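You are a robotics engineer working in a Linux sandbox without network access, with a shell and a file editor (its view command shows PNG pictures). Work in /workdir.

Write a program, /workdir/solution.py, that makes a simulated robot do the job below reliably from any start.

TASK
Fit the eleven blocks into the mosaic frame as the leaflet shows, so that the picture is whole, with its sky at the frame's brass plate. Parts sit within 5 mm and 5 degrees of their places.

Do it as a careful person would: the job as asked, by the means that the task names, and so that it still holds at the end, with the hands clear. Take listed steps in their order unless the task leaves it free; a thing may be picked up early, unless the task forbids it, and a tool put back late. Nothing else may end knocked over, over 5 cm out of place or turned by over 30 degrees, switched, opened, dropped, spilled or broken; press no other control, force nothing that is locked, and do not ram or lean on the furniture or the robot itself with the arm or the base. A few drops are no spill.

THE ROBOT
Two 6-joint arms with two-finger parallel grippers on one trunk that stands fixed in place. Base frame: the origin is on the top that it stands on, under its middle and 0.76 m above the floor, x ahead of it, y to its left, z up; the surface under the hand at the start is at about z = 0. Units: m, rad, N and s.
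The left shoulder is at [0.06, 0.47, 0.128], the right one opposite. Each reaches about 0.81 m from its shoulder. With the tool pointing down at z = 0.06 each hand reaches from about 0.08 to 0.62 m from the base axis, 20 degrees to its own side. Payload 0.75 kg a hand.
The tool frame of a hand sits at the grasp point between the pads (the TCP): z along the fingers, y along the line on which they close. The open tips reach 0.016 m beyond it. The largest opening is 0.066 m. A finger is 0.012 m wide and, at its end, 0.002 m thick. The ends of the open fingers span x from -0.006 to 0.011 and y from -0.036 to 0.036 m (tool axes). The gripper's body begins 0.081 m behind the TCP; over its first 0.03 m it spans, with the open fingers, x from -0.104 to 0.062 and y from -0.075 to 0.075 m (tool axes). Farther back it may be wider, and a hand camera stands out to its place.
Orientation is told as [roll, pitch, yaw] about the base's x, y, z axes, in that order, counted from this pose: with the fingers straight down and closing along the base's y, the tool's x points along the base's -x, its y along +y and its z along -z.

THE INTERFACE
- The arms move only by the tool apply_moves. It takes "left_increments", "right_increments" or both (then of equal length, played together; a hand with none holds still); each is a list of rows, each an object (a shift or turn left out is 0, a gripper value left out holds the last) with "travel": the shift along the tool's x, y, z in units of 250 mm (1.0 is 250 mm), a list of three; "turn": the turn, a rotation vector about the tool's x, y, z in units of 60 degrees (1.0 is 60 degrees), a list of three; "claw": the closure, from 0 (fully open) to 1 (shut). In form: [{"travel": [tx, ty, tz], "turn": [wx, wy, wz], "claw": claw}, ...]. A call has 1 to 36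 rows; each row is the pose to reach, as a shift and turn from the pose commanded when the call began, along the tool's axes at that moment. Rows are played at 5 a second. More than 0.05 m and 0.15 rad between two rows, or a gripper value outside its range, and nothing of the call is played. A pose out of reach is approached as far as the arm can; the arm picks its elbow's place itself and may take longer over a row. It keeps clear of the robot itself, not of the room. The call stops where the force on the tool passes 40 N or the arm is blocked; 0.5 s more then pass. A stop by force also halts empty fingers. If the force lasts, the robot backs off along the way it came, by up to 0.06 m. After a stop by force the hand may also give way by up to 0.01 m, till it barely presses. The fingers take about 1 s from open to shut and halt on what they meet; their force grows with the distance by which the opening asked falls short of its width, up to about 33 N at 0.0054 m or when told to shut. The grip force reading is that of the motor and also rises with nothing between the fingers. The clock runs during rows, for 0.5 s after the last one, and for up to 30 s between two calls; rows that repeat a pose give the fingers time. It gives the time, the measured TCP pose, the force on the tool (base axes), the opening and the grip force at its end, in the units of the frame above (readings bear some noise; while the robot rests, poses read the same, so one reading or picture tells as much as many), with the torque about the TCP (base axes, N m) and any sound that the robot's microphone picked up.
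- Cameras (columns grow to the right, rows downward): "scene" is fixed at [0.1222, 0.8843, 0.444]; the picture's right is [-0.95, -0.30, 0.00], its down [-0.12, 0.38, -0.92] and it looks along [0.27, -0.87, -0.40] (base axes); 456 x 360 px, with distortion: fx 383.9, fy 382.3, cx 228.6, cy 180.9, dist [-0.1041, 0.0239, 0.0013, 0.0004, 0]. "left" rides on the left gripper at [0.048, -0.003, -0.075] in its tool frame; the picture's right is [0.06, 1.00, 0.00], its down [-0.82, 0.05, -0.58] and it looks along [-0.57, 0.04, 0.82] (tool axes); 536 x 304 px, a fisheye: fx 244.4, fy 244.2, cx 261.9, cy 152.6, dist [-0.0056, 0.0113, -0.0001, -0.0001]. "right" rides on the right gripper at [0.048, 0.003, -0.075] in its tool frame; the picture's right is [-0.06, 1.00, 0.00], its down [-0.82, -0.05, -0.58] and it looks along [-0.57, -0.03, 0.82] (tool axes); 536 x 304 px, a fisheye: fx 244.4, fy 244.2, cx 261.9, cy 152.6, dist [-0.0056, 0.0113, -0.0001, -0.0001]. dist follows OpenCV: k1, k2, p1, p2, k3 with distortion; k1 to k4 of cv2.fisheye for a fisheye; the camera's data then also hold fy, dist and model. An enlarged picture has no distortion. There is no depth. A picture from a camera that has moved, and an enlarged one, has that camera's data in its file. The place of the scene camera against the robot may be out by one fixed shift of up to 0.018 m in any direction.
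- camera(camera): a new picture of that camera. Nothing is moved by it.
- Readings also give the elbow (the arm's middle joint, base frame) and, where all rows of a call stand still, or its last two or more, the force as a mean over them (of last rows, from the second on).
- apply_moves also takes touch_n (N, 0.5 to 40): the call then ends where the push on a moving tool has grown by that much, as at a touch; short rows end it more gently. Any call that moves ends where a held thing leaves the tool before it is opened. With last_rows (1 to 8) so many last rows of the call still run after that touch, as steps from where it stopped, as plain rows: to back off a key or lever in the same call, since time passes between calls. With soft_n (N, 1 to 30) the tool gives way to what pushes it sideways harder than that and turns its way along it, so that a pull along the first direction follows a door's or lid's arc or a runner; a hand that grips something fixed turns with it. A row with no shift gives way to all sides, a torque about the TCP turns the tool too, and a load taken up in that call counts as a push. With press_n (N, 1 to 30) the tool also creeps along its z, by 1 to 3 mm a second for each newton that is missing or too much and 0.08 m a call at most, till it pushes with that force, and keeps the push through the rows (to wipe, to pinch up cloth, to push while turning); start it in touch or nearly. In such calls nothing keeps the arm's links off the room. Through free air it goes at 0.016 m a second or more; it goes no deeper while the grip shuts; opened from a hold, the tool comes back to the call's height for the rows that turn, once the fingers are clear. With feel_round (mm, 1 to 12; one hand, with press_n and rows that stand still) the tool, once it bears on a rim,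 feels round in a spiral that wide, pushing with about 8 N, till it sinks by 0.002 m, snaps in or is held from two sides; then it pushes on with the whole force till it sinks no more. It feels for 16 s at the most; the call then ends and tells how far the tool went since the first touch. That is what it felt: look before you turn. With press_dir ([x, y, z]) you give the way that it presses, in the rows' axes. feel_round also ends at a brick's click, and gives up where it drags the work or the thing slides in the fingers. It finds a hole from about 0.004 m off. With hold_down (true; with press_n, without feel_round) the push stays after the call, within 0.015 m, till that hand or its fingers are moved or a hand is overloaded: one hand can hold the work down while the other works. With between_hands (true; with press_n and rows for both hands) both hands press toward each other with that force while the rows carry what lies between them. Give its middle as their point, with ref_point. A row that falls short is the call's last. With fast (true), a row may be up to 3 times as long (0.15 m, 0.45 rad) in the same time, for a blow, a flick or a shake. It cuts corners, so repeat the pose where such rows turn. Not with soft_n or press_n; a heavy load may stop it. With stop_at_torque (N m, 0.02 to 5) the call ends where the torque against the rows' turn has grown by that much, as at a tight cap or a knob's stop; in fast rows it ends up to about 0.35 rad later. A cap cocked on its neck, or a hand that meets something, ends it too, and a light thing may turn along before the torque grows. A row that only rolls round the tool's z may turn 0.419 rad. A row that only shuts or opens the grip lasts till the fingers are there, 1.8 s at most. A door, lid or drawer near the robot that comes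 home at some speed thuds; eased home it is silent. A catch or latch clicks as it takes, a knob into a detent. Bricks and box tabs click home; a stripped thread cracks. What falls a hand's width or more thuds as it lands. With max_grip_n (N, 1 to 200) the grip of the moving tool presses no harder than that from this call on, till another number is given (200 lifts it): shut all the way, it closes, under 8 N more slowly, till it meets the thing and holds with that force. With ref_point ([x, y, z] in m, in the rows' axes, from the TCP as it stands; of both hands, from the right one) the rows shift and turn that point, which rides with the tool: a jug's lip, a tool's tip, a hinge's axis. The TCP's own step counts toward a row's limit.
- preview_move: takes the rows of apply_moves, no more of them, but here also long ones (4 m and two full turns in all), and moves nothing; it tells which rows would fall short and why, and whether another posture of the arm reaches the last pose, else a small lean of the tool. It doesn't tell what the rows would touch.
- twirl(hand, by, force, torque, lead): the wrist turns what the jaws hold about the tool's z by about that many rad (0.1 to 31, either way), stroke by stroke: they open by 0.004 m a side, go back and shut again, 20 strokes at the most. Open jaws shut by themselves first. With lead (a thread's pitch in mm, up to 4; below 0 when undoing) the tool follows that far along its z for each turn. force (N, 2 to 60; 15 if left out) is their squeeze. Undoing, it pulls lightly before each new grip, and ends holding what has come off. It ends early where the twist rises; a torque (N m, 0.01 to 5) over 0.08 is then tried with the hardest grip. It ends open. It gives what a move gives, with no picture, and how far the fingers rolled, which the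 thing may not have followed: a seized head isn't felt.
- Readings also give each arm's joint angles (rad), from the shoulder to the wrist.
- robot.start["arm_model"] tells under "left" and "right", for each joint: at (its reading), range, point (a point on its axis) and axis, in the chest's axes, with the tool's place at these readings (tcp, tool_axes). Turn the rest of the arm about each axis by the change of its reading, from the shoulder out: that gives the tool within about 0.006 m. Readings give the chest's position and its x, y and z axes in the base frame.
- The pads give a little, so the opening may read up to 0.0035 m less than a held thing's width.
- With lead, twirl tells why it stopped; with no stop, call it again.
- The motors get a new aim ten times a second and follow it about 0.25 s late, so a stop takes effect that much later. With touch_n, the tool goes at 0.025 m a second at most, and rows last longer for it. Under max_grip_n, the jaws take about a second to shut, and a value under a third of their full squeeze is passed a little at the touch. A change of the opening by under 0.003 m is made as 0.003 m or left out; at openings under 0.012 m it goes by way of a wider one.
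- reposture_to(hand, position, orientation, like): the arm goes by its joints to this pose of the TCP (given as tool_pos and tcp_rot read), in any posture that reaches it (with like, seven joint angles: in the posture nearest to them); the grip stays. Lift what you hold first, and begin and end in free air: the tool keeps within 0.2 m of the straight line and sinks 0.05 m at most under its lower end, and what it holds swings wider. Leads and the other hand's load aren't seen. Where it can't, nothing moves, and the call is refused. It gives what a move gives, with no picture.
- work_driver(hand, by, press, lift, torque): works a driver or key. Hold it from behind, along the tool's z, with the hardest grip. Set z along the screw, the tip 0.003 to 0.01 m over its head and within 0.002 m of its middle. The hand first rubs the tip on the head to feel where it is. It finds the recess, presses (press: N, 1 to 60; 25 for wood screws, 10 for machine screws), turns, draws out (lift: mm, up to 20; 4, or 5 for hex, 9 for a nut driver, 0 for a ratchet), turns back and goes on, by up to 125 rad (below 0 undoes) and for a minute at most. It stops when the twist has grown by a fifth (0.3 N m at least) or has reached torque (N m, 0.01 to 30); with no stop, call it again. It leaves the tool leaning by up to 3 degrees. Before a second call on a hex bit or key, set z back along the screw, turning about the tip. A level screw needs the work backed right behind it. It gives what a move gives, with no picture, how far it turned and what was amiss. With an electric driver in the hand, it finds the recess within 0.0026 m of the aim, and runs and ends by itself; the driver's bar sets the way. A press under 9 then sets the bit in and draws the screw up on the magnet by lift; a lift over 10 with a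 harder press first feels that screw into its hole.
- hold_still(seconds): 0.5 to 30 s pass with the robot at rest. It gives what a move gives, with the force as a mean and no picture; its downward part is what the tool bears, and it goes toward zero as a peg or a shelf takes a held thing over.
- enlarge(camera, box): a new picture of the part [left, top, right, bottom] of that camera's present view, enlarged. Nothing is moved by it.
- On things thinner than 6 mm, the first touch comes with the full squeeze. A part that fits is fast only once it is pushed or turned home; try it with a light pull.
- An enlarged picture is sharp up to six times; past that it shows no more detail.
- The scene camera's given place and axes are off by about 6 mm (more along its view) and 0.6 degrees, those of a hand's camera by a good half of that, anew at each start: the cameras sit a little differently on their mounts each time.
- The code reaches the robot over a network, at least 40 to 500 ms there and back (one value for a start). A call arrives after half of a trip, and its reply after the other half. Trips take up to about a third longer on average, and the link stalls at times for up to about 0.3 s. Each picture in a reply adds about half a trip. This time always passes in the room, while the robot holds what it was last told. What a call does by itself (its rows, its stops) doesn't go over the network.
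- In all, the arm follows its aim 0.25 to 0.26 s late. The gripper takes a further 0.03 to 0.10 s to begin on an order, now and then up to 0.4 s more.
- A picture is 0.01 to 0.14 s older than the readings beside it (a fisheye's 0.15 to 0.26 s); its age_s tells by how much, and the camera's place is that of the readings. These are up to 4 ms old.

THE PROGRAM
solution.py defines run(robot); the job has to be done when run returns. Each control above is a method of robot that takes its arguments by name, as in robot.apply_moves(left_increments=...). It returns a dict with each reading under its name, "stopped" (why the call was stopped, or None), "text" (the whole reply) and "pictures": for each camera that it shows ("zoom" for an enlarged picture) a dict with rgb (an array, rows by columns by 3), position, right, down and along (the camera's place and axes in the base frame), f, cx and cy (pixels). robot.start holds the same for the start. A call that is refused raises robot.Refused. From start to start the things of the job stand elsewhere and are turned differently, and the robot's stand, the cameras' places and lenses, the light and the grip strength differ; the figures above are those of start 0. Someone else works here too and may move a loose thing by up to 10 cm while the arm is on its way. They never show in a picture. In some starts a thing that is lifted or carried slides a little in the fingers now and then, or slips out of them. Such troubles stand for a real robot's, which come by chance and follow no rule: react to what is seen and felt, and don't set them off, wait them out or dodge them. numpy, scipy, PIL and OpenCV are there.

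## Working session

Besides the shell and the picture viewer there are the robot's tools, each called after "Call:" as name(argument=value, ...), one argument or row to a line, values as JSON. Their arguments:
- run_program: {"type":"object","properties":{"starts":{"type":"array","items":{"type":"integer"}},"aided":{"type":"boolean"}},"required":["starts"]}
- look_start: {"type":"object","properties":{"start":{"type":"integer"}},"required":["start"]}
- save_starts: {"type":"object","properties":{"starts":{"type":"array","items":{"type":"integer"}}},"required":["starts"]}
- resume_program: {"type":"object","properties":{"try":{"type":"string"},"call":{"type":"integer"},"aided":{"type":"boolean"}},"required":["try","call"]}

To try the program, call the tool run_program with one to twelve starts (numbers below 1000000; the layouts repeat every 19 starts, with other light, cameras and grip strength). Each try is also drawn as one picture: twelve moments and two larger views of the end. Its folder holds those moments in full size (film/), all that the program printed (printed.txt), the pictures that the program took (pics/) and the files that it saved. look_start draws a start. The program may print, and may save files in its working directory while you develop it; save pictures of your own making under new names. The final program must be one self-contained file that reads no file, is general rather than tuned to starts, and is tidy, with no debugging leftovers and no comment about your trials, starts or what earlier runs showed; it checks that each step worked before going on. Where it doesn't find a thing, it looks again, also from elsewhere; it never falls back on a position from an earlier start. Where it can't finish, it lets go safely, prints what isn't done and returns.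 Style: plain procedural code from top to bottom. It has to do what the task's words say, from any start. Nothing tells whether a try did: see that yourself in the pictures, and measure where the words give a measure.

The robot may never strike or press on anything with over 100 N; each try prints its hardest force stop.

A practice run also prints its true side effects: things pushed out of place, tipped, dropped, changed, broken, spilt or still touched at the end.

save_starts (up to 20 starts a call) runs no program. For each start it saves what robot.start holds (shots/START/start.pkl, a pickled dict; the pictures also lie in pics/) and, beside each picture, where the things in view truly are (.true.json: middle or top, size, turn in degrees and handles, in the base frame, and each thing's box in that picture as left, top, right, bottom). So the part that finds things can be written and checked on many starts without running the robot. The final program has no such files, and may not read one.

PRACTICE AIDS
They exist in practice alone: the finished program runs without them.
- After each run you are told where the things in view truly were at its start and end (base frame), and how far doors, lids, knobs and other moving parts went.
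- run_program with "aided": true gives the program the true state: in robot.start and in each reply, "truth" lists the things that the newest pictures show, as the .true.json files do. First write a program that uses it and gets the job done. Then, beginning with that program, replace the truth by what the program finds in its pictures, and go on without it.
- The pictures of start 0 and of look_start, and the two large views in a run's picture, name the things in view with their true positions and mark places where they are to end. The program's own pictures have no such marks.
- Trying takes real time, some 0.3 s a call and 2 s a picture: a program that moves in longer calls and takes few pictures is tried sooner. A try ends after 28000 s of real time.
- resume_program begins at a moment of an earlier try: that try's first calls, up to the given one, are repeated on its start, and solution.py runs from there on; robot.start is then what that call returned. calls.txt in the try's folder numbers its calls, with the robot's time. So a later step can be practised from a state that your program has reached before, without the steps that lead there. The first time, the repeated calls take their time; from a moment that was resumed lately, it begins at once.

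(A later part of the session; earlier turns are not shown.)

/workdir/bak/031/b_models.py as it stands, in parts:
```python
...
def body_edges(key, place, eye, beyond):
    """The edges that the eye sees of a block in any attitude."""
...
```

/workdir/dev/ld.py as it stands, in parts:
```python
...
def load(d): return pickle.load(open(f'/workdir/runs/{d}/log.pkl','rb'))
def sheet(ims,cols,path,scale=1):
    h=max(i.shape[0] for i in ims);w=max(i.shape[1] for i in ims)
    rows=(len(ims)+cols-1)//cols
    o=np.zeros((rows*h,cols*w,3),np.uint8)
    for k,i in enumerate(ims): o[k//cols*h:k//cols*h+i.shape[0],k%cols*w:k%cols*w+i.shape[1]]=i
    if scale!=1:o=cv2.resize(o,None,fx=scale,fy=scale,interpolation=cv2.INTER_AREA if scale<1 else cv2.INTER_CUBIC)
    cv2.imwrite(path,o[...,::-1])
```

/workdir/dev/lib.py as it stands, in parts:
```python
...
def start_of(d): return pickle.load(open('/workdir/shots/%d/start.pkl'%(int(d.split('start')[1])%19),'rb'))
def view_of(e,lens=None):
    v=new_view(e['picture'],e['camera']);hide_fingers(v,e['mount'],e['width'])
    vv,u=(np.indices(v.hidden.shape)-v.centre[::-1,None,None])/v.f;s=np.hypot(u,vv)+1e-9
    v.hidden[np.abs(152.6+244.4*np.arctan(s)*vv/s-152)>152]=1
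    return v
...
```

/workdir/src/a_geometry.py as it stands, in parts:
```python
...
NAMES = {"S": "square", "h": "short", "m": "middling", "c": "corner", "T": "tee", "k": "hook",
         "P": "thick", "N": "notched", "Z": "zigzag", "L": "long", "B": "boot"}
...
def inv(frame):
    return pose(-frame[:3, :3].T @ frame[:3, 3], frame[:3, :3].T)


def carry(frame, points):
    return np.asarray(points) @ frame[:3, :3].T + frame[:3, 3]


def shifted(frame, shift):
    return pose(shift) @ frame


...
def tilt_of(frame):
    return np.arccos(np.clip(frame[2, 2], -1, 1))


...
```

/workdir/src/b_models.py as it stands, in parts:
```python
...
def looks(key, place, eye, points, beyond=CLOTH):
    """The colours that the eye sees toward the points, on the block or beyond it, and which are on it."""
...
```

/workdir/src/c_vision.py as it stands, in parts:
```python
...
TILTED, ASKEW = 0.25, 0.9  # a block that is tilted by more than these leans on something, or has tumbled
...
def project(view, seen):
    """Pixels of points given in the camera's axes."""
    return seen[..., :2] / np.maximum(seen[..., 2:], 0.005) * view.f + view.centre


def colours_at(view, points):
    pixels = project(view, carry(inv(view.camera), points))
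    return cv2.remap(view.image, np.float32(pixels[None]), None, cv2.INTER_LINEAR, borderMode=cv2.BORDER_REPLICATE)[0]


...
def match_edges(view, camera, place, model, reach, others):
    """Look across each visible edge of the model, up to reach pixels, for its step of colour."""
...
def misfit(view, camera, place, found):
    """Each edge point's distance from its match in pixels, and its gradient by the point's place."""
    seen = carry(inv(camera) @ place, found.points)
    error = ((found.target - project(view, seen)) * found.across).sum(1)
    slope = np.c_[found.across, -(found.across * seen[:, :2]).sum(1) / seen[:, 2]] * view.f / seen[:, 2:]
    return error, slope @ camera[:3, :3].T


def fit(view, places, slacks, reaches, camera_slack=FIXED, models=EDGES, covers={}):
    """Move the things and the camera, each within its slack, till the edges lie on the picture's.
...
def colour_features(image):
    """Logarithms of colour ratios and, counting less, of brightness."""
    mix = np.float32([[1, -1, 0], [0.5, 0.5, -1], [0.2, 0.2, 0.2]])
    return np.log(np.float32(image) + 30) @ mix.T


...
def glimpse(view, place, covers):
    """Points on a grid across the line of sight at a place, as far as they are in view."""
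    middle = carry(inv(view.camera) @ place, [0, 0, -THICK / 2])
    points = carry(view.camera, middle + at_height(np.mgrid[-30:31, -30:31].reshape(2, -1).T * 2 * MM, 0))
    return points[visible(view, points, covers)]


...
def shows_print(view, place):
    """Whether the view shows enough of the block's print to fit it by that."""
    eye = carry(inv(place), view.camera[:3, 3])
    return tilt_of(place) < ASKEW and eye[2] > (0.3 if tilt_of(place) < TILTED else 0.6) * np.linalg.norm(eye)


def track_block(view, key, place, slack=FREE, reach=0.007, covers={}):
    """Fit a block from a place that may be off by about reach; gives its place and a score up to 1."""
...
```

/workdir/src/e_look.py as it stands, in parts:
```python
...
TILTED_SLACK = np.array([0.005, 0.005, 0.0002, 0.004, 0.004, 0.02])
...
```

```bash
cd /workdir; cat src/0_debug.py dev/h_drop.py dev/h_right.py dev/lib.py dev/sv.py; sed -n 1,200p runs/036_start123/say.txt | cut -c1-170 | sed -n 25,110p
```

```text
import pickle, time  #D
def mm(v): return "[" + " ".join("%.1f" % (1000 * a) for a in np.ravel(v)) + "]"  #D
def say(job, *words):  #D
    if not hasattr(job, "log"): return print(*words)  #D
    with open("say.txt", "a") as out: print("%d %.0fs" % (job.calls, job.reply["t"]), *words, file=out)  #D
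    if words[0] in ("SETBACK", "END") and tuple(map(str, words)) != getattr(job, "said", None): job.said = tuple(map(str, words)); print(job.calls, *words)  #D
def debug(job):  #D
    job.log, job.calls, job.reply, robot = [], 0, job.robot.start, job.robot  #D
    last = [robot.start]  #D
    class Spy:  #D
        start, Refused = robot.start, getattr(robot, "Refused", Exception)  #D
        def __getattr__(self, name):  #D
            def call(**args):  #D
                last[0] = getattr(robot, name)(**args); return last[0]  #D
            return call  #D
    job.robot = Spy()  #D
    job.truth = lambda: {t["name"]: t for t in last[0].get("truth", [])}  #D
    def off(key, place):  #D
        t, f = job.truth().get(NAMES[key] + " mosaic block"), {t["name"]: t for t in robot.start.get("truth", [])}.get("mosaic frame")  #D
        if not t or not f or place is None: return "-"  #D
        return mm(carry(place, [0, 0, -0.01]) - t["centre"] + [*f["centre"][:2], 0]) + " yaw %.1f tilt %.1f/%s" % (np.degrees(wrapped(yaw_of(place) - np.radians(t["yaw"]))), np.degrees(tilt_of(place)), t["tilt"])  #D
    job.off = off  #D
def worst(job):  #D
    o = np.array([offset(job, k) for k in job.seated] or [np.zeros(6)])  #D
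    return "worst %.1f mm %.1f deg" % (1000 * np.hypot(o[:, 0], o[:, 1]).max(), np.degrees(np.abs(o[:, 5]).max()))  #D


def tumble(job, key, rng, over=None):
    """dev: drop a block in a random attitude"""
    if not search(job, [key], job.lost.get(key)): return True
    scene = scenery(job, job.blocks)
    takes = [(pick_cost(job, arm, scene, job.blocks[key] @ grip.tool, grip) + grip.cost * 0.2 + rng.random(), arm, grip) for grip in side_grips(key) for arm in job.arms]
    takes = sorted([t for t in takes if t[0] < 2.5], key=lambda t: t[0])
    rest = scenery(job, covers_of(job, key))
    places = stages(job, key, rest, [job.blocks[key]])[:400] if over is None else over
    for _ in range(3000):
        if not takes: return True
        cost, arm, grip = takes[rng.integers(min(len(takes), 20))]
        stage = places[rng.integers(len(places))]
        a = rng.uniform(0, 6.28)
        place = stage @ pose(turn=rng.uniform(1.25, 2.3) * np.array([np.cos(a), np.sin(a), 0]))
        place = shifted(place, [0, 0, stage[2, 3] - THICK - carry(place, block_points(key))[:, 2].min() + rng.uniform(0.012, 0.035)])
        tool = place @ grip.tool
        if strain(job, arm, rest, [tool, tool @ pose([0, 0, -0.05])], finger_points(WIDEST), 0.01) < 0.5 and can_carry(job, arm, rest, key, grip, shifted(tool, [0, 0, -HOVER])):
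            break
    else:
        return True
    pick(job, arm, key, grip)
    go(job, arm, tool)
    set_fingers(job, arm, WIDEST)
    job.lost[key], arm.held = place[:3, 3], None
    straight(job, arm, tool @ pose([0, 0, -0.05]))
    say(job, "DROPPED", key)
    return True


def righten(job, key):
    for arm in job.arms:
        if arm.held: put_aside(job, arm)
    if not search(job, [key], job.lost.get(key)): raise Setback("not found " + key)
    say(job, "STATE", key, round(np.degrees(tilt_of(job.blocks[key]))), job.off(key, job.blocks[key]))
    if tilt_of(job.blocks[key]) < TILTED: return True
    steps = plan(job, key)
    if not steps:
        say(job, "SETBACK", "no plan", key); return True
    if is_upright(steps[1].tool): return True
    take_on(job, key, *steps)
    return False


def assemble(job):
    persist(job, 2, stand_by)
    for arm in job.arms: persist(job, 3, calibrate, arm)
    persist(job, 2, search, list(NAMES))
    rng = np.random.default_rng(int(job.robot.start["pictures"]["left"]["rgb"].sum()))
    for key in rng.permutation(list(NAMES))[:6]:
        key = str(key)
        job.lost.pop(key, None)
        persist(job, 2, tumble, key, rng)
        if key in job.lost: say(job, "RESULT", key, persist(job, 6, righten, key))
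    return False
import pickle,time,sys,os,glob
for _f in sorted(glob.glob('/workdir/src/[a-z]_*.py'))+['/workdir/src/0_debug.py']: exec(compile(open(_f).read(),_f,'exec'))
from ld import load,sheet
campose=read_camera;readpose=read_tool
def draw(im,view,key,place,col,camera=None):
    camera=view.camera if camera is None else camera
    if key in NAMES: cv2.polylines(im,[np.int32(np.clip(project(view,carry(inv(camera)@place,at_height(outline(key),0))),-9999,9999)*16)],True,col,1,cv2.LINE_AA,4)
    else:
        for x,y in ((98.5,84.5),(112.5,98.5)):
            for a in project(view,carry(inv(camera)@place,at_height(walk(rectangle(-x,x,-y,y)*MM,.004)[0],RIM_Z))):cv2.circle(im,tuple(np.int32(np.clip(a,-9,999))),1,col,-1)
def start_of(d): return pickle.load(open('/workdir/shots/%d/start.pkl'%(int(d.split('start')[1])%19),'rb'))
def view_of(e,lens=None):
    v=new_view(e['picture'],e['camera']);hide_fingers(v,e['mount'],e['width'])
    vv,u=(np.indices(v.hidden.shape)-v.centre[::-1,None,None])/v.f;s=np.hypot(u,vv)+1e-9
    v.hidden[np.abs(152.6+244.4*np.arctan(s)*vv/s-152)>152]=1
    return v
MOS=pose(turn=[0,0,-np.pi/2])
def shown(e):
    v=view_of(e);im=e['picture']['rgb'].copy();im[v.hidden>0]//=2
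    for k,p in e['found'].items():
        if p is not None:draw(im,v,k,p,(255,0,255),e['frame_fit'].camera if 'frame_fit' in e and not e['held'] and e.get('frame_ok') else None)
    if 'frame_fit' in e:
        r=e['frame_fit']
        for k,p in r.places.items():draw(im,v,k,p,(0,255,0),r.camera)
    cv2.putText(im,'%d %s %s'%(e['call'],e['hand'],e['held'] or ''),(5,22),0,.7,(255,255,0),2);return im
def job_at(d,call=None):
    L=load(d);st=start_of(d);V=[e for e in L if e['tag']=='view' and (call is None or e['call']<=call)];e=V[-1]
    job=SimpleNamespace(arms=[new_arm(st,'left',1),new_arm(st,'right',-1)],room=e['room'],mosaic=MOS,blocks=dict(e['blocks'],**e['found']),seated=list(e['seated']),tried=[],lost={},attempts=Counter(),shoves=Counter(),presses=Counter())
    for a in job.arms:
        m=[v for v in V if v['hand']==a.name][-1];a.offsets=m['offsets'];a.mount=m['mount'];a.joints=a.command=m['joints'] if m is e else parked(a)
        if m is e: a.held,a.hold,a.width=e['held'],e['hold'],e['width']
    return job
from lib import *
L=load(sys.argv[1]);calls=[int(a) for a in sys.argv[2:] if '-' not in a]+[c for a in sys.argv[2:] if '-' in a for c in range(int(a.split('-')[0]),int(a.split('-')[1])+1)]
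ims=[shown(e) for e in L if e['tag']=='view' and e['call'] in calls]
cols=min(4,len(ims));sheet(ims,cols,'../v/a.png',min(1,1700/536/cols))
42 127s       inch [-1.4 1.4 -0.0 10.2 3.5 2.4] step [0.0 0.0 0.0 -2.6 8.9 3.1] [0.0 0.0 0.0 0.0 -0.0 0.0]
43 128s       inch [3.2 5.2 -7.0 6.1 -8.0 -5.6] step [13.0 21.4 -0.0 12.0 -9.7 -13.3] [0.0 0.0 0.0 -0.0 0.0 0.0]
44 130s       inch [1.0 3.4 -3.3 5.6 -8.5 -16.1] step [5.3 11.6 0.0 8.4 0.0 0.0] [0.0 0.0 0.0 0.0 -0.0 -0.0]
45 131s   at grip [-0.0 -1.1 1.0 4.3 10.0 15.3]
48 134s    load B 0.96 width 0.0264 slid [0.1 0.0 -0.5 -2.8 4.4 6.8] off [1.2 0.0 1.8] yaw 0.4 tilt 0.2/1
52 146s DROPPED B
57 165s found B 0.89 off [1.1 -0.4 -1.8] yaw 1.0 tilt 2.6/0
57 165s STATE B 3 [1.1 -0.4 -1.8] yaw 1.0 tilt 2.6/0
57 165s RESULT B True
60 173s   sight c 0.83 moved [-4.3 1.3 1.4 -0.8 0.5 2.8] off [-0.6 -0.6 -0.2] yaw 0.6 tilt 0.1/0
62 176s   sight c 0.84 moved [-0.1 0.2 0.4 -1.2 0.2 0.8] off [-0.7 -0.4 0.2] yaw 0.6 tilt 0.1/0
62 176s       inch [-2.8 0.7 -2.2 -4.0 8.0 3.0] step [8.4 8.3 0.0 0.0 0.0 3.9] [0.0 0.0 0.0 0.0 0.0 0.0]
63 178s       inch [-4.0 1.2 -7.5 1.9 -0.0 1.6] step [14.4 24.2 0.0 0.0 -10.1 -9.8] [0.0 0.0 0.0 0.0 0.0 0.0]
64 179s       inch [-3.4 0.8 -4.1 5.1 -0.1 -20.5] step [5.5 15.9 0.0 7.5 0.0 6.9] [0.0 0.0 0.0 0.0 -0.0 -0.0]
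65 180s   at grip [0.8 -0.4 0.9 -16.3 15.5 15.1]
68 184s    load c 0.86 width 0.0264 slid [0.8 0.0 0.3 -9.7 -2.5 0.5] off [0.1 -0.7 0.5] yaw 0.5 tilt 1.1/2
72 195s DROPPED c
83 226s round c 4 0.79 [2.5 -2.7 -0.3] yaw -1.1 tilt 90.5/90; 0.79 [2.5 -2.7 -0.3] yaw -1.1 tilt 90.5/90; 0.79 [2.5 -2.8 -0.3] yaw -1.3 tilt 90.7/90;
83 226s found c 0.79 off [2.5 -2.7 -0.3] yaw -1.1 tilt 90.5/90
83 226s STATE c 90 [2.5 -2.7 -0.3] yaw -1.1 tilt 90.5/90
83 226s plan c right cost 3.09 at [-14.1 19.0 -10.0] width 0.02 yaw -164 pitch 0 stage [-180.0 -240.0 20.0 -0.0 -0.0 -2618.0]
85 248s   sight c 0.74 moved [-0.8 1.0 -0.0 0.2 0.3 0.8] off [1.7 -1.8 -0.3] yaw -1.0 tilt 90.5/90
87 251s   sight c 0.65 moved [-0.3 0.5 0.0 0.3 1.8 6.4] off [1.5 -1.3 -0.3] yaw -0.6 tilt 90.5/90
87 251s       inch [-1.6 1.1 -3.6 0.8 3.7 9.3] step [11.4 17.4 -0.0 0.0 -7.5 -3.0] [0.0 0.0 0.0 0.0 0.0 0.0]
88 253s       inch [-2.6 0.8 -8.7 5.2 1.8 -4.3] step [6.3 14.0 23.8 12.3 -40.5 -5.2] [0.0 0.0 0.0 0.0 -0.0 -0.0]
89 254s       inch [-1.7 0.1 -4.5 0.8 4.7 -3.5] step [8.0 21.9 0.0 0.0 -6.0 4.2] [0.0 0.0 0.0 0.0 -0.0 -0.0]
90 255s   at grip [0.6 0.4 -0.5 -14.2 6.7 3.4]
94 265s       inch [-0.8 0.8 -4.7 6.6 1.9 -0.2] step [0.0 21.6 0.0 8.7 -4.8 -19.0] [0.0 0.0 0.0 0.0 0.0 0.0]
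95 266s       inch [-2.6 -0.4 -2.8 -1.6 12.7 -1.5] step [4.7 13.9 0.0 0.0 0.0 3.0] [0.0 0.0 0.0 0.0 -0.0 -0.0]
97 268s   before [-0.3] [0.1 -0.1 0.4] yaw 0.1 tilt 45.5/45
99 269s   opened [-1.9 1.9 2.4] yaw 0.1 tilt 45.5/38
101 272s   drawn [-7.9 13.9 16.4] yaw 0.1 tilt 45.5/0
104 278s found c 0.86 off [3.0 -2.6 -1.7] yaw -0.2 tilt 0.0/0
104 278s STATE c 0 [3.0 -2.6 -1.7] yaw -0.2 tilt 0.0/0
104 278s RESULT c True
106 282s   sight m 0.94 moved [-1.7 3.3 1.5 0.4 -0.6 2.3] off [1.0 1.4 -0.3] yaw 0.3 tilt 0.0/0
108 285s   sight m 0.91 moved [-0.1 0.2 0.5 -0.0 -0.5 -0.8] off [0.8 1.6 0.1] yaw 0.2 tilt 0.1/0
108 285s       inch [1.1 -0.1 -2.4 -0.5 -0.9 -0.0] step [0.0 8.2 -0.0 -13.6 -5.3 14.1] [0.0 0.0 0.0 0.0 0.0 0.0]
109 287s       inch [-0.5 -1.7 -0.6 -5.9 2.7 1.9] step [0.0 0.0 -0.0 0.0 8.0 -4.0] [0.0 0.0 0.0 -0.0 -0.0 0.0]
110 288s       inch [3.8 -0.3 -7.7 1.4 0.2 2.5] step [-9.9 24.4 -0.0 -16.9 -26.4 11.2] [0.0 0.0 0.0 0.0 0.0 -0.0]
111 289s       inch [1.6 -0.1 -3.4 -0.5 1.9 2.3] step [0.0 11.8 0.0 -22.3 -7.9 21.2] [-0.0 0.0 0.0 -0.0 -0.0 0.0]
112 290s   at grip [-0.5 -0.1 -0.5 -3.8 -4.4 -2.9]
115 294s    load m 0.84 width 0.0264 slid [-0.3 -0.0 -0.0 1.1 -0.8 -5.5] off [1.3 2.0 -0.6] yaw 0.3 tilt 0.5/1
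120 310s DROPPED m
131 340s round m 4 0.85 [1.3 -0.7 -0.6] yaw 0.5 tilt 90.1/90; 0.85 [1.3 -0.7 -0.6] yaw 0.5 tilt 90.1/90; 0.85 [1.3 -0.7 -0.6] yaw 0.5 tilt 90.1/90;
131 340s found m 0.85 off [1.3 -0.7 -0.6] yaw 0.5 tilt 90.1/90
131 340s STATE m 90 [1.3 -0.7 -0.6] yaw 0.5 tilt 90.1/90
131 340s plan m right cost 3.88 at [0.1 33.0 -10.0] width 0.02 yaw -166 pitch 0 stage [-150.0 60.0 20.0 0.0 0.0 3141.6]
133 368s   sight m 0.32 moved [-0.7 -1.9 0.0 0.1 -0.5 6.9] off [0.7 -2.6 -0.6] yaw 0.8 tilt 90.1/90
133 368s SETBACK the middling block is not where it was
143 394s round m 4 0.84 [1.3 -0.9 -0.7] yaw 0.6 tilt 90.1/90; 0.84 [1.3 -0.9 -0.7] yaw 0.6 tilt 90.1/90; 0.84 [1.3 -0.9 -0.7] yaw 0.6 tilt 90.1/90;
143 394s found m 0.84 off [1.3 -0.9 -0.7] yaw 0.6 tilt 90.1/90
143 394s STATE m 90 [1.3 -0.9 -0.7] yaw 0.6 tilt 90.1/90
143 394s plan m right cost 3.88 at [0.1 33.0 -10.0] width 0.02 yaw -166 pitch 0 stage [-150.0 60.0 20.0 0.0 0.0 3141.6]
145 420s   sight m 0.35 moved [-1.1 -3.5 0.0 -0.2 0.1 6.7] off [0.2 -4.3 -0.7] yaw 0.9 tilt 90.1/90
145 420s SETBACK the middling block is not where it was
155 446s round m 4 0.83 [1.2 -0.7 -0.3] yaw 0.5 tilt 90.1/90; 0.83 [1.2 -0.7 -0.3] yaw 0.5 tilt 90.1/90; 0.83 [1.2 -0.7 -0.3] yaw 0.5 tilt 90.1/90;
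155 446s found m 0.83 off [1.2 -0.7 -0.3] yaw 0.5 tilt 90.1/90
155 446s STATE m 90 [1.2 -0.7 -0.3] yaw 0.5 tilt 90.1/90
155 446s plan m right cost 3.85 at [0.0 33.0 -10.0] width 0.02 yaw -166 pitch 0 stage [-150.0 120.0 20.0 0.0 0.0 3141.6]
157 472s   sight m 0.34 moved [-0.5 -2.0 -0.0 0.8 -0.2 3.4] off [0.7 -2.7 -0.3] yaw 0.6 tilt 90.1/90
157 472s SETBACK the middling block is not where it was
167 498s round m 4 0.82 [1.5 -0.7 -0.7] yaw 0.5 tilt 90.1/90; 0.82 [1.5 -0.7 -0.7] yaw 0.5 tilt 90.1/90; 0.82 [1.5 -0.7 -0.7] yaw 0.5 tilt 90.1/90;
167 498s found m 0.82 off [1.5 -0.7 -0.7] yaw 0.5 tilt 90.1/90
167 498s STATE m 90 [1.5 -0.7 -0.7] yaw 0.5 tilt 90.1/90
167 498s plan m right cost 3.89 at [0.1 33.0 -10.0] width 0.02 yaw -166 pitch 0 stage [-150.0 60.0 20.0 0.0 0.0 3141.6]
169 525s   sight m 0.33 moved [-0.4 -1.5 -0.0 0.9 -0.7 2.6] off [1.1 -2.2 -0.7] yaw 0.6 tilt 90.1/90
169 525s SETBACK the middling block is not where it was
179 551s round m 4 0.84 [1.0 -0.6 -0.2] yaw 0.4 tilt 90.1/90; 0.84 [1.0 -0.6 -0.2] yaw 0.4 tilt 90.1/90; 0.83 [1.0 -0.6 -0.2] yaw 0.4 tilt 90.1/90;
179 551s found m 0.84 off [1.0 -0.6 -0.2] yaw 0.4 tilt 90.1/90
179 551s STATE m 90 [1.0 -0.6 -0.2] yaw 0.4 tilt 90.1/90
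179 551s plan m right cost 3.83 at [0.0 33.0 -10.0] width 0.02 yaw -166 pitch 0 stage [-150.0 120.0 20.0 0.0 0.0 3141.6]
181 576s   sight m 0.34 moved [-0.4 -2.1 0.0 0.3 -0.0 5.9] off [0.7 -2.7 -0.2] yaw 0.8 tilt 90.1/90
181 576s SETBACK the middling block is not where it was
191 603s round m 4 0.84 [0.9 -0.8 -0.1] yaw 0.5 tilt 90.1/90; 0.84 [0.9 -0.8 -0.1] yaw 0.5 tilt 90.1/90; 0.84 [0.9 -0.8 -0.1] yaw 0.5 tilt 90.1/90;
191 603s found m 0.84 off [0.9 -0.8 -0.1] yaw 0.5 tilt 90.1/90
191 603s STATE m 90 [0.9 -0.8 -0.1] yaw 0.5 tilt 90.1/90
191 603s plan m right cost 3.83 at [0.1 33.0 -10.0] width 0.02 yaw -166 pitch 0 stage [-150.0 120.0 20.0 0.0 0.0 3141.6]
193 628s   sight m 0.33 moved [-0.4 -2.4 0.0 -0.4 0.2 3.5] off [0.5 -3.2 -0.1] yaw 0.8 tilt 90.1/90
193 628s SETBACK the middling block is not where it was
193 628s RESULT m False
195 633s   sight h 0.93 moved [1.0 -1.6 -1.6 -3.3 0.3 -5.1] off [1.9 -0.2 -1.5] yaw 0.1 tilt 0.0/0
197 635s   sight h 0.94 moved [-0.5 0.5 1.9 -0.1 -0.2 0.8] off [1.5 0.3 0.3] yaw 0.2 tilt 0.0/0
197 635s       inch [1.1 0.0 -1.7 -11.8 -2.9 0.9] step [5.2 9.9 -0.0 -17.5 0.0 15.6] [0.0 0.0 0.0 0.0 0.0 0.0]
198 637s       inch [4.0 -3.0 -7.3 -0.3 -3.4 0.0] step [-15.4 25.0 0.0 -14.7 -20.7 12.6] [0.0 0.0 0.0 -0.0 0.0 0.0]
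199 638s       inch [1.9 -0.4 -3.5 6.4 -8.6 6.6] step [-5.6 11.3 0.0 -7.5 -13.0 6.1] [-0.0 0.0 0.0 -0.0 -0.0 0.0]
```

```bash
cd /workdir/dev; python sv.py 036_start123 125 133 145 157; echo done
```

```text
done
```

View /workdir/v/a.png

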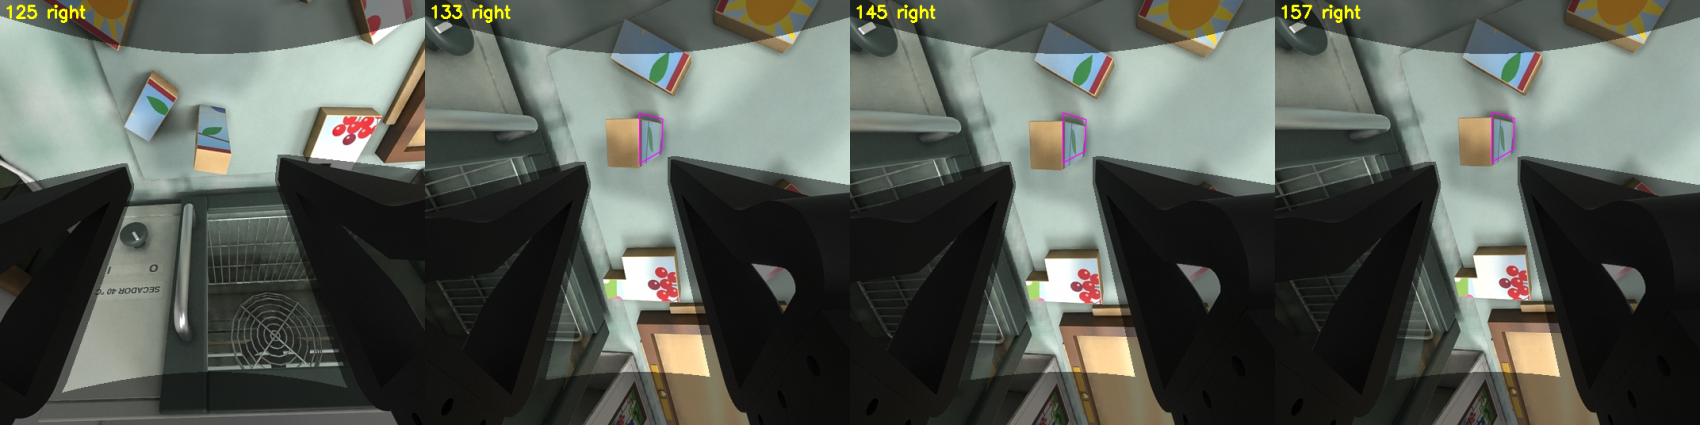

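```bash
cd /workdir/dev; cat ../src/b_models.py | sed -n 60,196p; cat > t28.py <<'E'
from lib import *
L=load('036_start123')
ims=[]
for e in L:
    if e['tag']=='view' and e['call'] in (133,145,224):
        v=view_of(e);key='m' if e['call']<200 else 'h';place=e['blocks'][key];covers={k:p for k,p in e['blocks'].items() if k!=key}
        pixels = 0.012 * v.f / max(carry(inv(v.camera), place[:3, 3])[2], 0.05)
        reaches = np.r_[np.geomspace(max(pixels, 4), 3, 5), 2.5]
        for part, beyond in zip(np.array_split(reaches, 2), (0.009, 0.0018)):
            model=body_edges(v, key, place, beyond)
            result = fit(v, {key: place}, {key: TILTED_SLACK}, part, models={key: model},covers=covers)
            place = result.places[key]
            f=match_edges(v,v.camera,place,model,part[-1],covers)
            hit=f.good&(np.abs(misfit(v,v.camera,place,f)[0])<max(.8,part[-1]/4))
            im=cv2.resize(e['picture']['rgb'],None,fx=4,fy=4,interpolation=cv2.INTER_CUBIC)
            px=project(v,carry(inv(v.camera)@place,f.points))
            for p,h in zip(px,hit): cv2.circle(im,tuple(np.int32(p*4+2)),2,(0,255,0) if h else (255,0,0),-1)
            c=np.int32(px.mean(0)*4);ims.append(im[max(c[1]-250,0):max(c[1]-250,0)+500,c[0]-250:c[0]+250])
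            print(e['call'],len(model),len(hit),hit.sum(),result.agreement,result.share,result.support)
        points = glimpse(v, place, covers)
        colours, met = looks(key, place, v.camera[:3, 3], points)
        misses = colour_features(colours_at(v, points[met])) - colour_features(colours[met])
        print(met.sum(),np.median(misses,0))
        misses -= np.clip(np.median(misses, 0), [-0.08, -0.12, -0.25], [0.08, 0.12, 0.25])
        print('alike',np.exp(-(misses ** 2).sum(1) / 0.2 ** 2).mean())
sheet(ims,4,'../v/a.png',.8)
E
python t28.py
```

```text
    return shapes + [(rectangle(*band), (150, 35, 45)) for band in (
        (-5, 5.75, -5, 175), (190.4, 200, -5, 175), (-5, 200, -5, 5.75), (-5, 200, 162.35, 175))]


def paint(shapes):
    v = np.arange(168 * RASTER) / RASTER
    sky = np.stack([np.interp(v, [0, 60, 118], c) for c in ((110, 180, 220), (160, 200, 222), (210, 220, 210))], -1)
    image = np.repeat(sky[:, None], 196 * RASTER, 1).astype(np.uint8)
    for polygon, colour in shapes:
        cv2.fillPoly(image, [np.int32(polygon * RASTER * 16)], colour, cv2.LINE_8, 4)
    return image.astype(np.float32)


def printed(image, points):
    """The picture's colour at points in the mosaic's axes."""
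    u, v = points[..., 0] / MM + 98, 84 - points[..., 1] / MM
    return image[np.clip(v * RASTER + 0.5, 0, image.shape[0] - 1).astype(int),
                 np.clip(u * RASTER + 0.5, 0, image.shape[1] - 1).astype(int)]


def edges(points, ways, left, right, group, facing=(-99, 99), grain=(0, 1)):
    """Edge points, one to a row, with the step of colour from their left to their right.

    An edge counts only while the wall on its right faces the camera by the given
    slopes, and while the search compares colours the given distances apart.
    """
    left, right = np.asarray(left, float), np.asarray(right, float)
    step = (right - left) / ((right + left) / 2 + 40)
    step = step / (np.linalg.norm(step, axis=-1, keepdims=True) + 1e-9)
    columns = (points, ways, step, [group], facing, grain)
    return np.hstack([np.broadcast_to(c, (len(points), np.shape(c)[-1])) for c in columns])


def ring(polygon, z, step, *args, **kwargs):
    points, ways = walk(polygon, step)
    return edges(at_height(points, z), at_height(ways, 0), *args, **kwargs)


def block_edges(image, shapes):
    """For each block, the edges of its print, of its top's border and of its foot."""
    points, ways = (np.vstack(part) for part in zip(*(walk(polygon, 1.0) for polygon, _ in shapes)))
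    points, ways = (points - [98, 84]) * [MM, -MM], ways * [1, -1]
    right = ways[:, ::-1] * [MM, -MM]
    inner, outer = printed(image, points - 0.35 * right), printed(image, points + 0.35 * right)
    clean = np.abs(inner - outer).sum(1) > 60
    for along in (-0.5 * MM, 0, 0.5 * MM):
        clean &= np.abs(printed(image, points - right + along * ways) - inner).sum(1) < 15
        clean &= np.abs(printed(image, points + right + along * ways) - outer).sum(1) < 15
    models = {}
    for key in NAMES:
        middle, body = home(key)[:2, 3], np.float32(outline(key, 2 * MM) / MM)
        own = [i for i in np.nonzero(clean)[0]
               if cv2.pointPolygonTest(body, tuple((points[i] - middle) / MM), False) > 0]
        parts = [edges(at_height(points[own] - middle, 0), at_height(ways[own], 0), inner[own], outer[own], PRINT)]
        fine = 0.9 * MM
        for inset, beyond, facing, grain in ((1.07, WOOD, (-99, 99), (0, fine)), (0.8, SIDE, (0.1, 99), (fine, 1)),
                                             (0.7, CLOTH, (-99, 0.1), (fine, 1))):
            border, border_ways = walk(outline(key, inset * MM), MM)
            within = printed(image, border + middle + border_ways[:, ::-1] * [-MM, MM])
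            parts.append(edges(at_height(border, 0), at_height(border_ways, 0), within, beyond, BORDER, facing, grain))
        models[key] = np.vstack(parts + [ring(outline(key), -THICK, 2 * MM, SIDE, CLOTH, FOOT, (0.15, 99))])
    return models


def wires(key):
    """Points along all the edges of the block's body, and their directions."""
    points, ways = walk(outline(key), 1.5 * MM)
    uprights = np.vstack([at_height(outline(key), -z) for z in np.arange(MM, THICK, 1.5 * MM)])
    return (np.vstack([at_height(points, 0), at_height(points, -THICK), uprights]),
            np.vstack([at_height(ways, 0)] * 2 + [[0, 0, 1]] * len(uprights)))


def cast(key, eye, points):
    """Where the rays from the eye to the points enter the block, as parts of their lengths, and the normals there.

    All is in the block's axes. The part is infinite for a ray that misses.
    """
    rays, half = points - eye + 1e-12, np.array([CELL / 2 - INSET, CELL / 2 - INSET, THICK / 2])
    middles, spread = (at_height(SPOTS[key], -THICK / 2)[:, None] - eye) / rays, half / np.abs(rays)
    first = (middles - spread).max(2)
    first[first > (middles + spread).min(2)] = np.inf
    faces = (middles[first.argmin(0), np.arange(len(rays))] - spread).argmax(1)
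    return first.min(0), -np.sign(rays) * np.eye(3)[faces]


def looks(key, place, eye, points, beyond=CLOTH):
    """The colours that the eye sees toward the points, on the block or beyond it, and which are on it."""
    eye, points = carry(inv(place), eye), carry(inv(place), points)
    parts, normals = cast(key, eye, points)
    met = parts < np.inf
    spots = eye + np.where(met, parts, 1)[:, None] * (points - eye)
    colours = np.where(normals[:, 2:] > 0, printed(PICTURE, spots[:, :2] + home(key)[:2, 3]), WOOD)
    light = 0.62 + (0.36 * normals + 3 * spots) @ place[2, :3]
    return np.where(met[:, None], colours * light[:, None], beyond), met


def frame_edges():
    """The frame's edges in the mosaic's axes."""
    def box(x, y):
        return rectangle(-x, x, -y, y) * MM
    outside, step = (170, 165, 130), 2 * MM
    parts = [ring(box(112.5, 98.4), RIM_Z, step, RIM, outside, BORDER, (-99, -0.02)),
             ring(box(112.5, 98.5), RIM_Z, step, RIM, WALL, BORDER, (0.1, 99), (0, 2 * MM)),
             ring(box(98.3, 84.5), RIM_Z, step, FLOOR, RIM, BORDER, (0.03, 99)),
             ring(box(98.75, 84.75), RIM_Z, step, WALL, RIM, BORDER, (-99, -0.1), (0, 2 * MM)),
             ring(box(98.1, 84.05), RIM_Z - 9 * MM, step, FLOOR, WALL, FOOT, (-99, -0.1)),
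             ring(box(112.5, 98.4), RIM_Z - 17 * MM, step, WALL, outside, FOOT, (0.1, 99), (2 * MM, 1))]
    return np.vstack(parts + [ring(rectangle(x, x + 40.9, 87.8, 96) * MM, RIM_Z + 0.5 * MM, step, BRASS, RIM, PLATE)
                              for x in (-50, 9.1)])


def finger_edges(width):
    """The fingers' outline in the tool's axes."""
    parts = []
    for side in (1, -1):
        for start, end in (((7.6, -0.1, 16.4), (-0.3, -0.1, 16.5)), ((-2, 0.1, 14.5), (-10.25, 2.4, -8.5)),
                           ((13.64, 12.84, -8.6), (8.84, 2.28, 15.4))):
            points = (np.linspace(start, end, 24) * MM + [0, width / 2, 0]) * [1, side, 1]
            way = (points[-1] - points[0]) * side
            parts.append(edges(points, way / np.linalg.norm(way), (40, 40, 40), (170, 150, 120), BORDER))
    return np.vstack(parts)


def finger_hulls(width):
    """Points round each finger in the tool's axes."""
    levels = ((16.5, (-1.3, 8.7), (0, 2)), (-30, (-18, 19), (3, 22)), (-50, (-24, 27), (4, 28)), (-68, (-26, 20), (6, 40)))
    corners = np.array([(x, y, z) for z, xs, ys in levels for x in xs for y in ys]) * MM
    return [(corners + [0, width / 2, 0]) * [1, side, 1] for side in (1, -1)]


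SHAPES = picture_shapes()
PICTURE = paint(SHAPES)
EDGES = dict(block_edges(PICTURE, SHAPES), frame=frame_edges())
CELLS = {key: cells(key) for key in NAMES}
SPOTS = {key: middle_spots(key) for key in NAMES}


133 193 97 40 0.3418803418803419 {'m': np.float64(1.0)} {'m': [np.float64(0.0), np.float64(0.39603960396039606), np.float64(0.0), np.float64(0.0)]}
133 187 187 49 0.2318840579710145 {'m': np.float64(1.0)} {'m': [np.float64(0.0), np.float64(0.2513089005235602), np.float64(0.0), np.float64(0.0)]}
353 [-0.0297 -0.0511 -0.0329]
alike 0.46316683
145 193 97 42 0.358974358974359 {'m': np.float64(1.0)} {'m': [np.float64(0.0), np.float64(0.4158415841584158), np.float64(0.0), np.float64(0.0)]}
145 187 187 58 0.2898550724637681 {'m': np.float64(1.0)} {'m': [np.float64(0.0), np.float64(0.31413612565445026), np.float64(0.0), np.float64(0.0)]}
355 [-0.0299 -0.0535 -0.0375]
alike 0.440568
224 154 52 37 0.5416666666666666 {'h': np.float64(1.0)} {'h': [np.float64(0.0), np.float64(0.6964285714285714), np.float64(0.0), np.float64(0.0)]}
224 154 154 61 0.3563218390804598 {'h': np.float64(1.0)} {'h': [np.float64(0.0), np.float64(0.3924050632911392), np.float64(0.0), np.float64(0.0)]}
367 [-0.0663 -0.1069 -0.1676]
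alike 0.4939335
```

View /workdir/v/a.png

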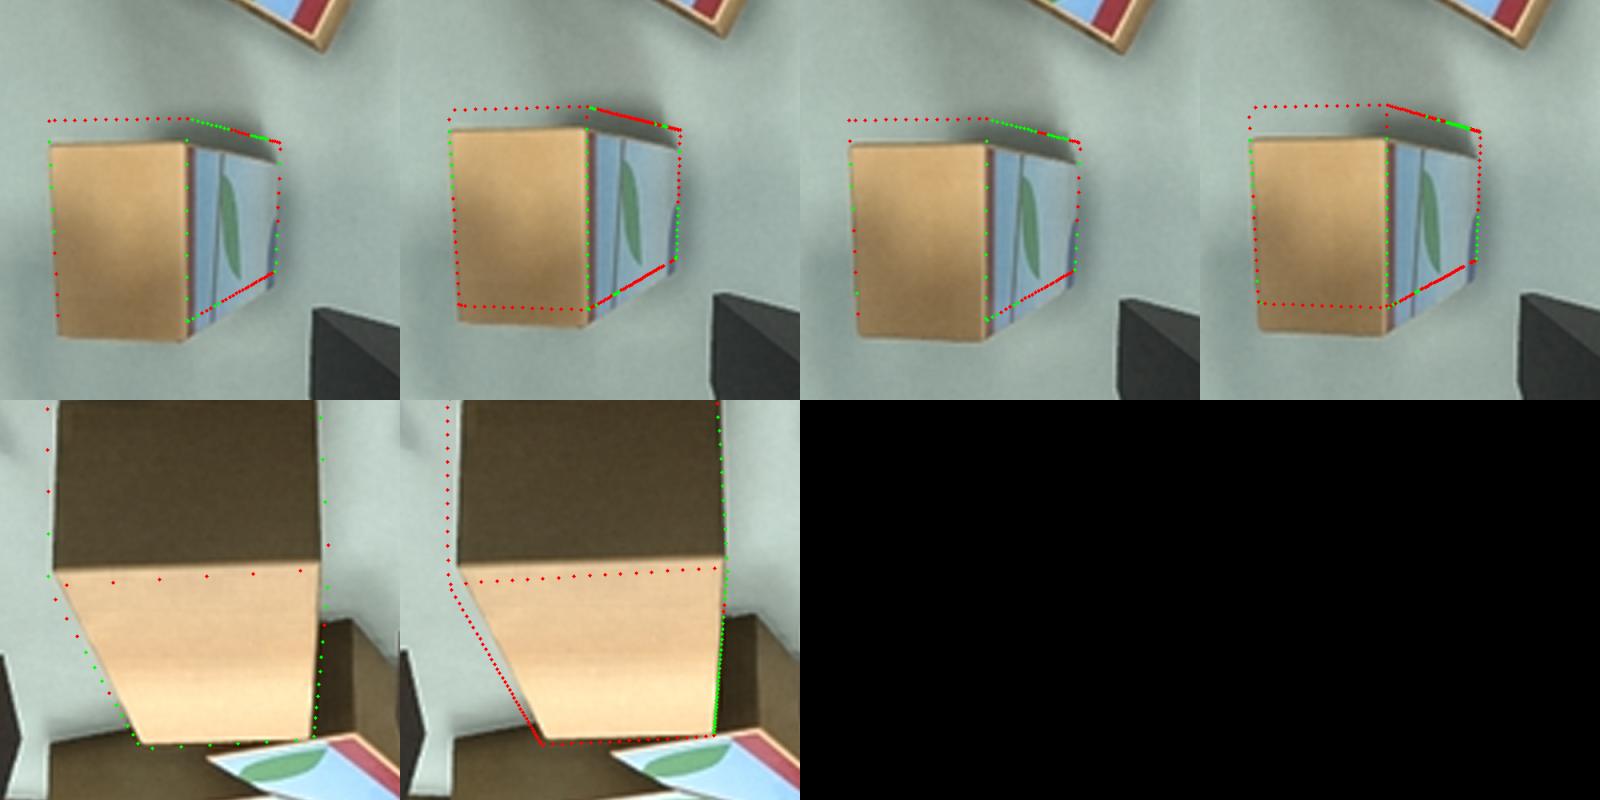

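```bash
cd /workdir/dev; ls ../runs | tail -22; cat > t29.py <<'E'
from lib import *
def off(e,st,key,place):
    t=e['truth'].get(NAMES[key]+' mosaic block');f=FR
    if not t: return None
    return (carry(place,[0,0,-.01])-t['centre']+[*f[:2],0])*1000
import json
for d in sys.argv[1:]:
    L=load(d);st=start_of(d)
    FR=[t for e in L if e['tag']=='view' for n,t in e['truth'].items() if n=='mosaic frame'][0]['centre']
    for e in L:
        if e['tag']!='view' or e['held']: continue
        for key in list(e['found'])[:1]:
            if key not in e['blocks']: continue
            before=e['blocks'][key];v=view_of(e)
            if not(tilt_of(before)>TILTED and not shows_print(v,before)): continue
            covers={k:p for k,p in e['blocks'].items() if k!=key}
            out=[]
            a=track_block(v,key,before,TILTED_SLACK,.012,covers)
            res=[a]
            for z in (.0002,.001):
                sl=TILTED_SLACK.copy();sl[2]=z
                res.append(max((track_block(v,key,shifted(before,[x,y,0]),sl,.003,covers) for x in (0,-.005,.005) for y in (0,-.005,.005)),key=score_of))
            print(d,e['call'],key,round(np.degrees(tilt_of(before))),np.round(off(e,st,key,before),1),'|',*['%.2f %s'%(s,np.round(off(e,st,key,p),1)) for p,s in res])
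E
time python t29.py 036_start123 036_start126 036_start137 034_start115 034_start134 034_start153
```

```text
030_start122
031_start123
031_start126
031_start137
032_start115
032_start134
032_start153
032_start172
033_start115
033_start134
033_start153
033_start172
034_start115
034_start134
034_start191
035_start123
035_start126
035_start137
035_start139
036_start123
036_start126
036_start137
036_start123 85 c 90 [ 2.5 -2.7 -0.3] | 0.74 [ 1.7 -1.8 -0.3] 0.76 [ 1.7 -1.8 -0.3] 0.76 [ 1.8 -1.8 -0.2]
036_start123 87 c 90 [ 1.7 -1.8 -0.3] | 0.64 [ 1.5 -1.3 -0.3] 0.65 [ 1.5 -1.3 -0.3] 0.64 [ 1.5 -1.3 -0.2]
036_start123 133 m 90 [ 1.3 -0.7 -0.6] | 0.32 [ 0.7 -2.6 -0.6] 0.47 [ 1.5  0.2 -0.6] 0.47 [ 1.6  0.2 -0.8]
036_start123 145 m 90 [ 1.3 -0.9 -0.7] | 0.35 [ 0.2 -4.3 -0.7] 0.48 [ 1.3 -0.1 -0.7] 0.48 [ 1.4 -0.1 -1. ]
036_start123 157 m 90 [ 1.2 -0.7 -0.3] | 0.34 [ 0.7 -2.7 -0.3] 0.47 [ 1.4  0.1 -0.3] 0.48 [ 1.6  0.1 -0.7]
036_start123 169 m 90 [ 1.5 -0.7 -0.7] | 0.33 [ 1.1 -2.2 -0.7] 0.48 [ 1.7  0.2 -0.7] 0.49 [ 1.8 -0.  -1.1]
036_start123 181 m 90 [ 1.  -0.6 -0.2] | 0.34 [ 0.7 -2.7 -0.2] 0.48 [ 1.5 -0.  -0.2] 0.50 [ 1.6 -0.1 -0.9]
036_start123 193 m 90 [ 0.9 -0.8 -0.1] | 0.33 [ 0.5 -3.2 -0.1] 0.46 [ 1.4  0.2 -0.1] 0.46 [ 1.6  0.1 -0.6]
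036_start123 222 h 178 [ 0.8 -0.9  1.9] | 0.53 [-0.9 -3.2  1.8] 0.57 [-1.3 -3.3  1.9] 0.61 [-1.8  0.4  0.4]
036_start123 224 h 178 [-0.9 -3.2  1.8] | 0.41 [-0.9 -1.1  1.8] 0.45 [-1.6 -3.3  1.7] 0.59 [-1.8  1.6 -0.3]
036_start123 239 h 179 [ 1.  -0.4 -0.1] | 0.56 [-1.6 -0.  -0.1] 0.63 [-2.   1.4 -0. ] 0.63 [-1.9  1.   0.3]
036_start123 241 h 179 [-1.6 -0.  -0.1] | 0.63 [-2.   1.5 -0.1] 0.63 [-2.   1.6 -0.1] 0.61 [-2.   1.8 -0.3]
036_start123 272 h 89 [ 1.1 -0.9 -0.9] | 0.78 [ 1.3 -0.5 -1. ] 0.80 [ 1.3 -0.5 -1. ] 0.84 [ 1.1 -0.6 -1.9]
036_start123 274 h 89 [ 1.3 -0.5 -1. ] | 0.69 [ 1.4 -0.1 -1. ] 0.69 [ 1.4 -0.1 -1. ] 0.75 [ 1.1 -0.2 -1.9]
036_start123 320 k 90 [ 1.5 -2.1  1.3] | 0.61 [ 2.3 -2.5  1.3] 0.62 [ 2.4 -2.5  1.3] 0.67 [ 1.9 -2.6 -0.3]
036_start123 322 k 90 [ 2.3 -2.5  1.3] | 0.57 [ 2.4 -2.5  1.2] 0.57 [ 2.5 -2.5  1.2] 0.64 [ 2.1 -2.6 -0.5]
036_start126 115 h 24 [ 1.5 -3.  -2.1] | 0.88 [ 1.3 -2.9 -2.1] 0.89 [ 1.3 -2.9 -2.1] 0.89 [ 1.5 -2.9 -2.3]
036_start137 67 T 179 [-1.9 -1.8 -0.1] | 0.73 [-1.1 -2.1 -0.3] 0.74 [-1.2 -2.1 -0.4] 0.75 [-1.8 -2.3 -0.7]
036_start137 69 T 179 [-1.1 -2.1 -0.3] | 0.69 [-1.7 -2.1 -0.3] 0.69 [-1.7 -2.1 -0.3] 0.69 [-1.7 -2.1 -0.4]
036_start137 98 T 90 [-2.1 -1.9 -0.1] | 0.73 [-1.9 -1.5 -0.2] 0.73 [-1.9 -1.5 -0.2] 0.78 [-1.9 -1.5 -1.4]
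036_start137 100 T 90 [-1.9 -1.5 -0.2] | 0.50 [-1.7 -1.2 -0.2] 0.52 [-1.7 -1.4 -0.2] 0.59 [-1.5 -1.  -1.1]
036_start137 199 B 90 [-2.3 -1.5 -1.3] | 0.76 [-3.1 -1.9 -1.4] 0.77 [-3.  -1.8 -1.4] 0.78 [-3.2 -1.9 -2.3]
036_start137 201 B 90 [-3.1 -1.9 -1.4] | 0.60 [-3.3 -2.  -1.4] 0.62 [-3.4 -1.9 -1.4] 0.62 [-3.4 -1.9 -1.8]
036_start137 255 N 90 [-2.5 -1.1 -0.1] | 0.69 [-1.5 -1.3 -0.2] 0.69 [-1.6 -1.3 -0.2] 0.72 [-1.6 -1.4 -0.9]
036_start137 257 N 90 [-1.5 -1.3 -0.2] | 0.64 [-1.2 -1.3 -0.2] 0.64 [-1.2 -1.3 -0.2] 0.70 [-1.3 -1.5 -0.8]
034_start115 46 m 32 [0.2 1.  2.5] | 0.58 [0.4 0.3 2.5] 0.67 [1.5 0.4 2.4] 0.69 [2.4 1.2 1.5]
034_start115 48 m 31 [-6.1 -3.8  8.3] | 0.56 [-6.2 -5.3  8.2] 0.57 [-6.2 -6.   8.2] 0.64 [-5.1 -4.9  7.2]
034_start115 59 m 31 [-4.9 -4.1  7.1] | 0.53 [-4.6 -1.1  7.1] 0.56 [-4.6 -1.   7.1] 0.65 [-6.3 -1.8  8.9]
034_start115 61 m 30 [-6.1 -1.8  8.8] | 0.59 [-6.3 -3.6  8.7] 0.60 [-6.2 -3.6  8.7] 0.64 [-5.2 -7.3  7.8]
034_start115 74 m 30 [-6.  -3.7  5.6] | 0.41 [-1.2 -1.6  5.6] 0.45 [-1.2  3.4  5.6] 0.45 [-1.   3.3  5.3]
034_start115 105 m 26 [0.8 0.6 2. ] | 0.55 [5.2 2.  2. ] 0.61 [5.3 2.  2. ] 0.57 [3.6 2.4 3.2]
034_start115 107 m 27 [-2.3  3.9  7.4] | 0.56 [-1.9  4.2  7.4] 0.57 [-1.9  4.2  7.4] 0.56 [-1.1  3.9  6.8]
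034_start134 48 m 34 [ 1.7 -1.2 -0.6] | 0.72 [ 0.2  0.1 -0.5] 0.72 [ 0.3  0.1 -0.5] 0.73 [-0.5 -0.4  0.3]
034_start134 50 m 34 [ 0.2  0.1 -0.5] | 0.74 [ 0.4 -0.4 -0.4] 0.75 [ 0.3 -0.4 -0.4] 0.74 [-0.3 -0.9  0.2]Traceback (most recent call last):
  File "/workdir/dev/t29.py", line 8, in <module>
    L=load(d);st=start_of(d)
  File "/workdir/dev/ld.py", line 3, in load
    def load(d): return pickle.load(open(f'/workdir/runs/{d}/log.pkl','rb'))
                                    ~~~~^^^^^^^^^^^^^^^^^^^^^^^^^^^^^^^^^^^
FileNotFoundError: [Errno 2] No such file or directory: '/workdir/runs/034_start153/log.pkl'

real	1m5.397s
user	1m3.643s
sys	0m0.300s
```

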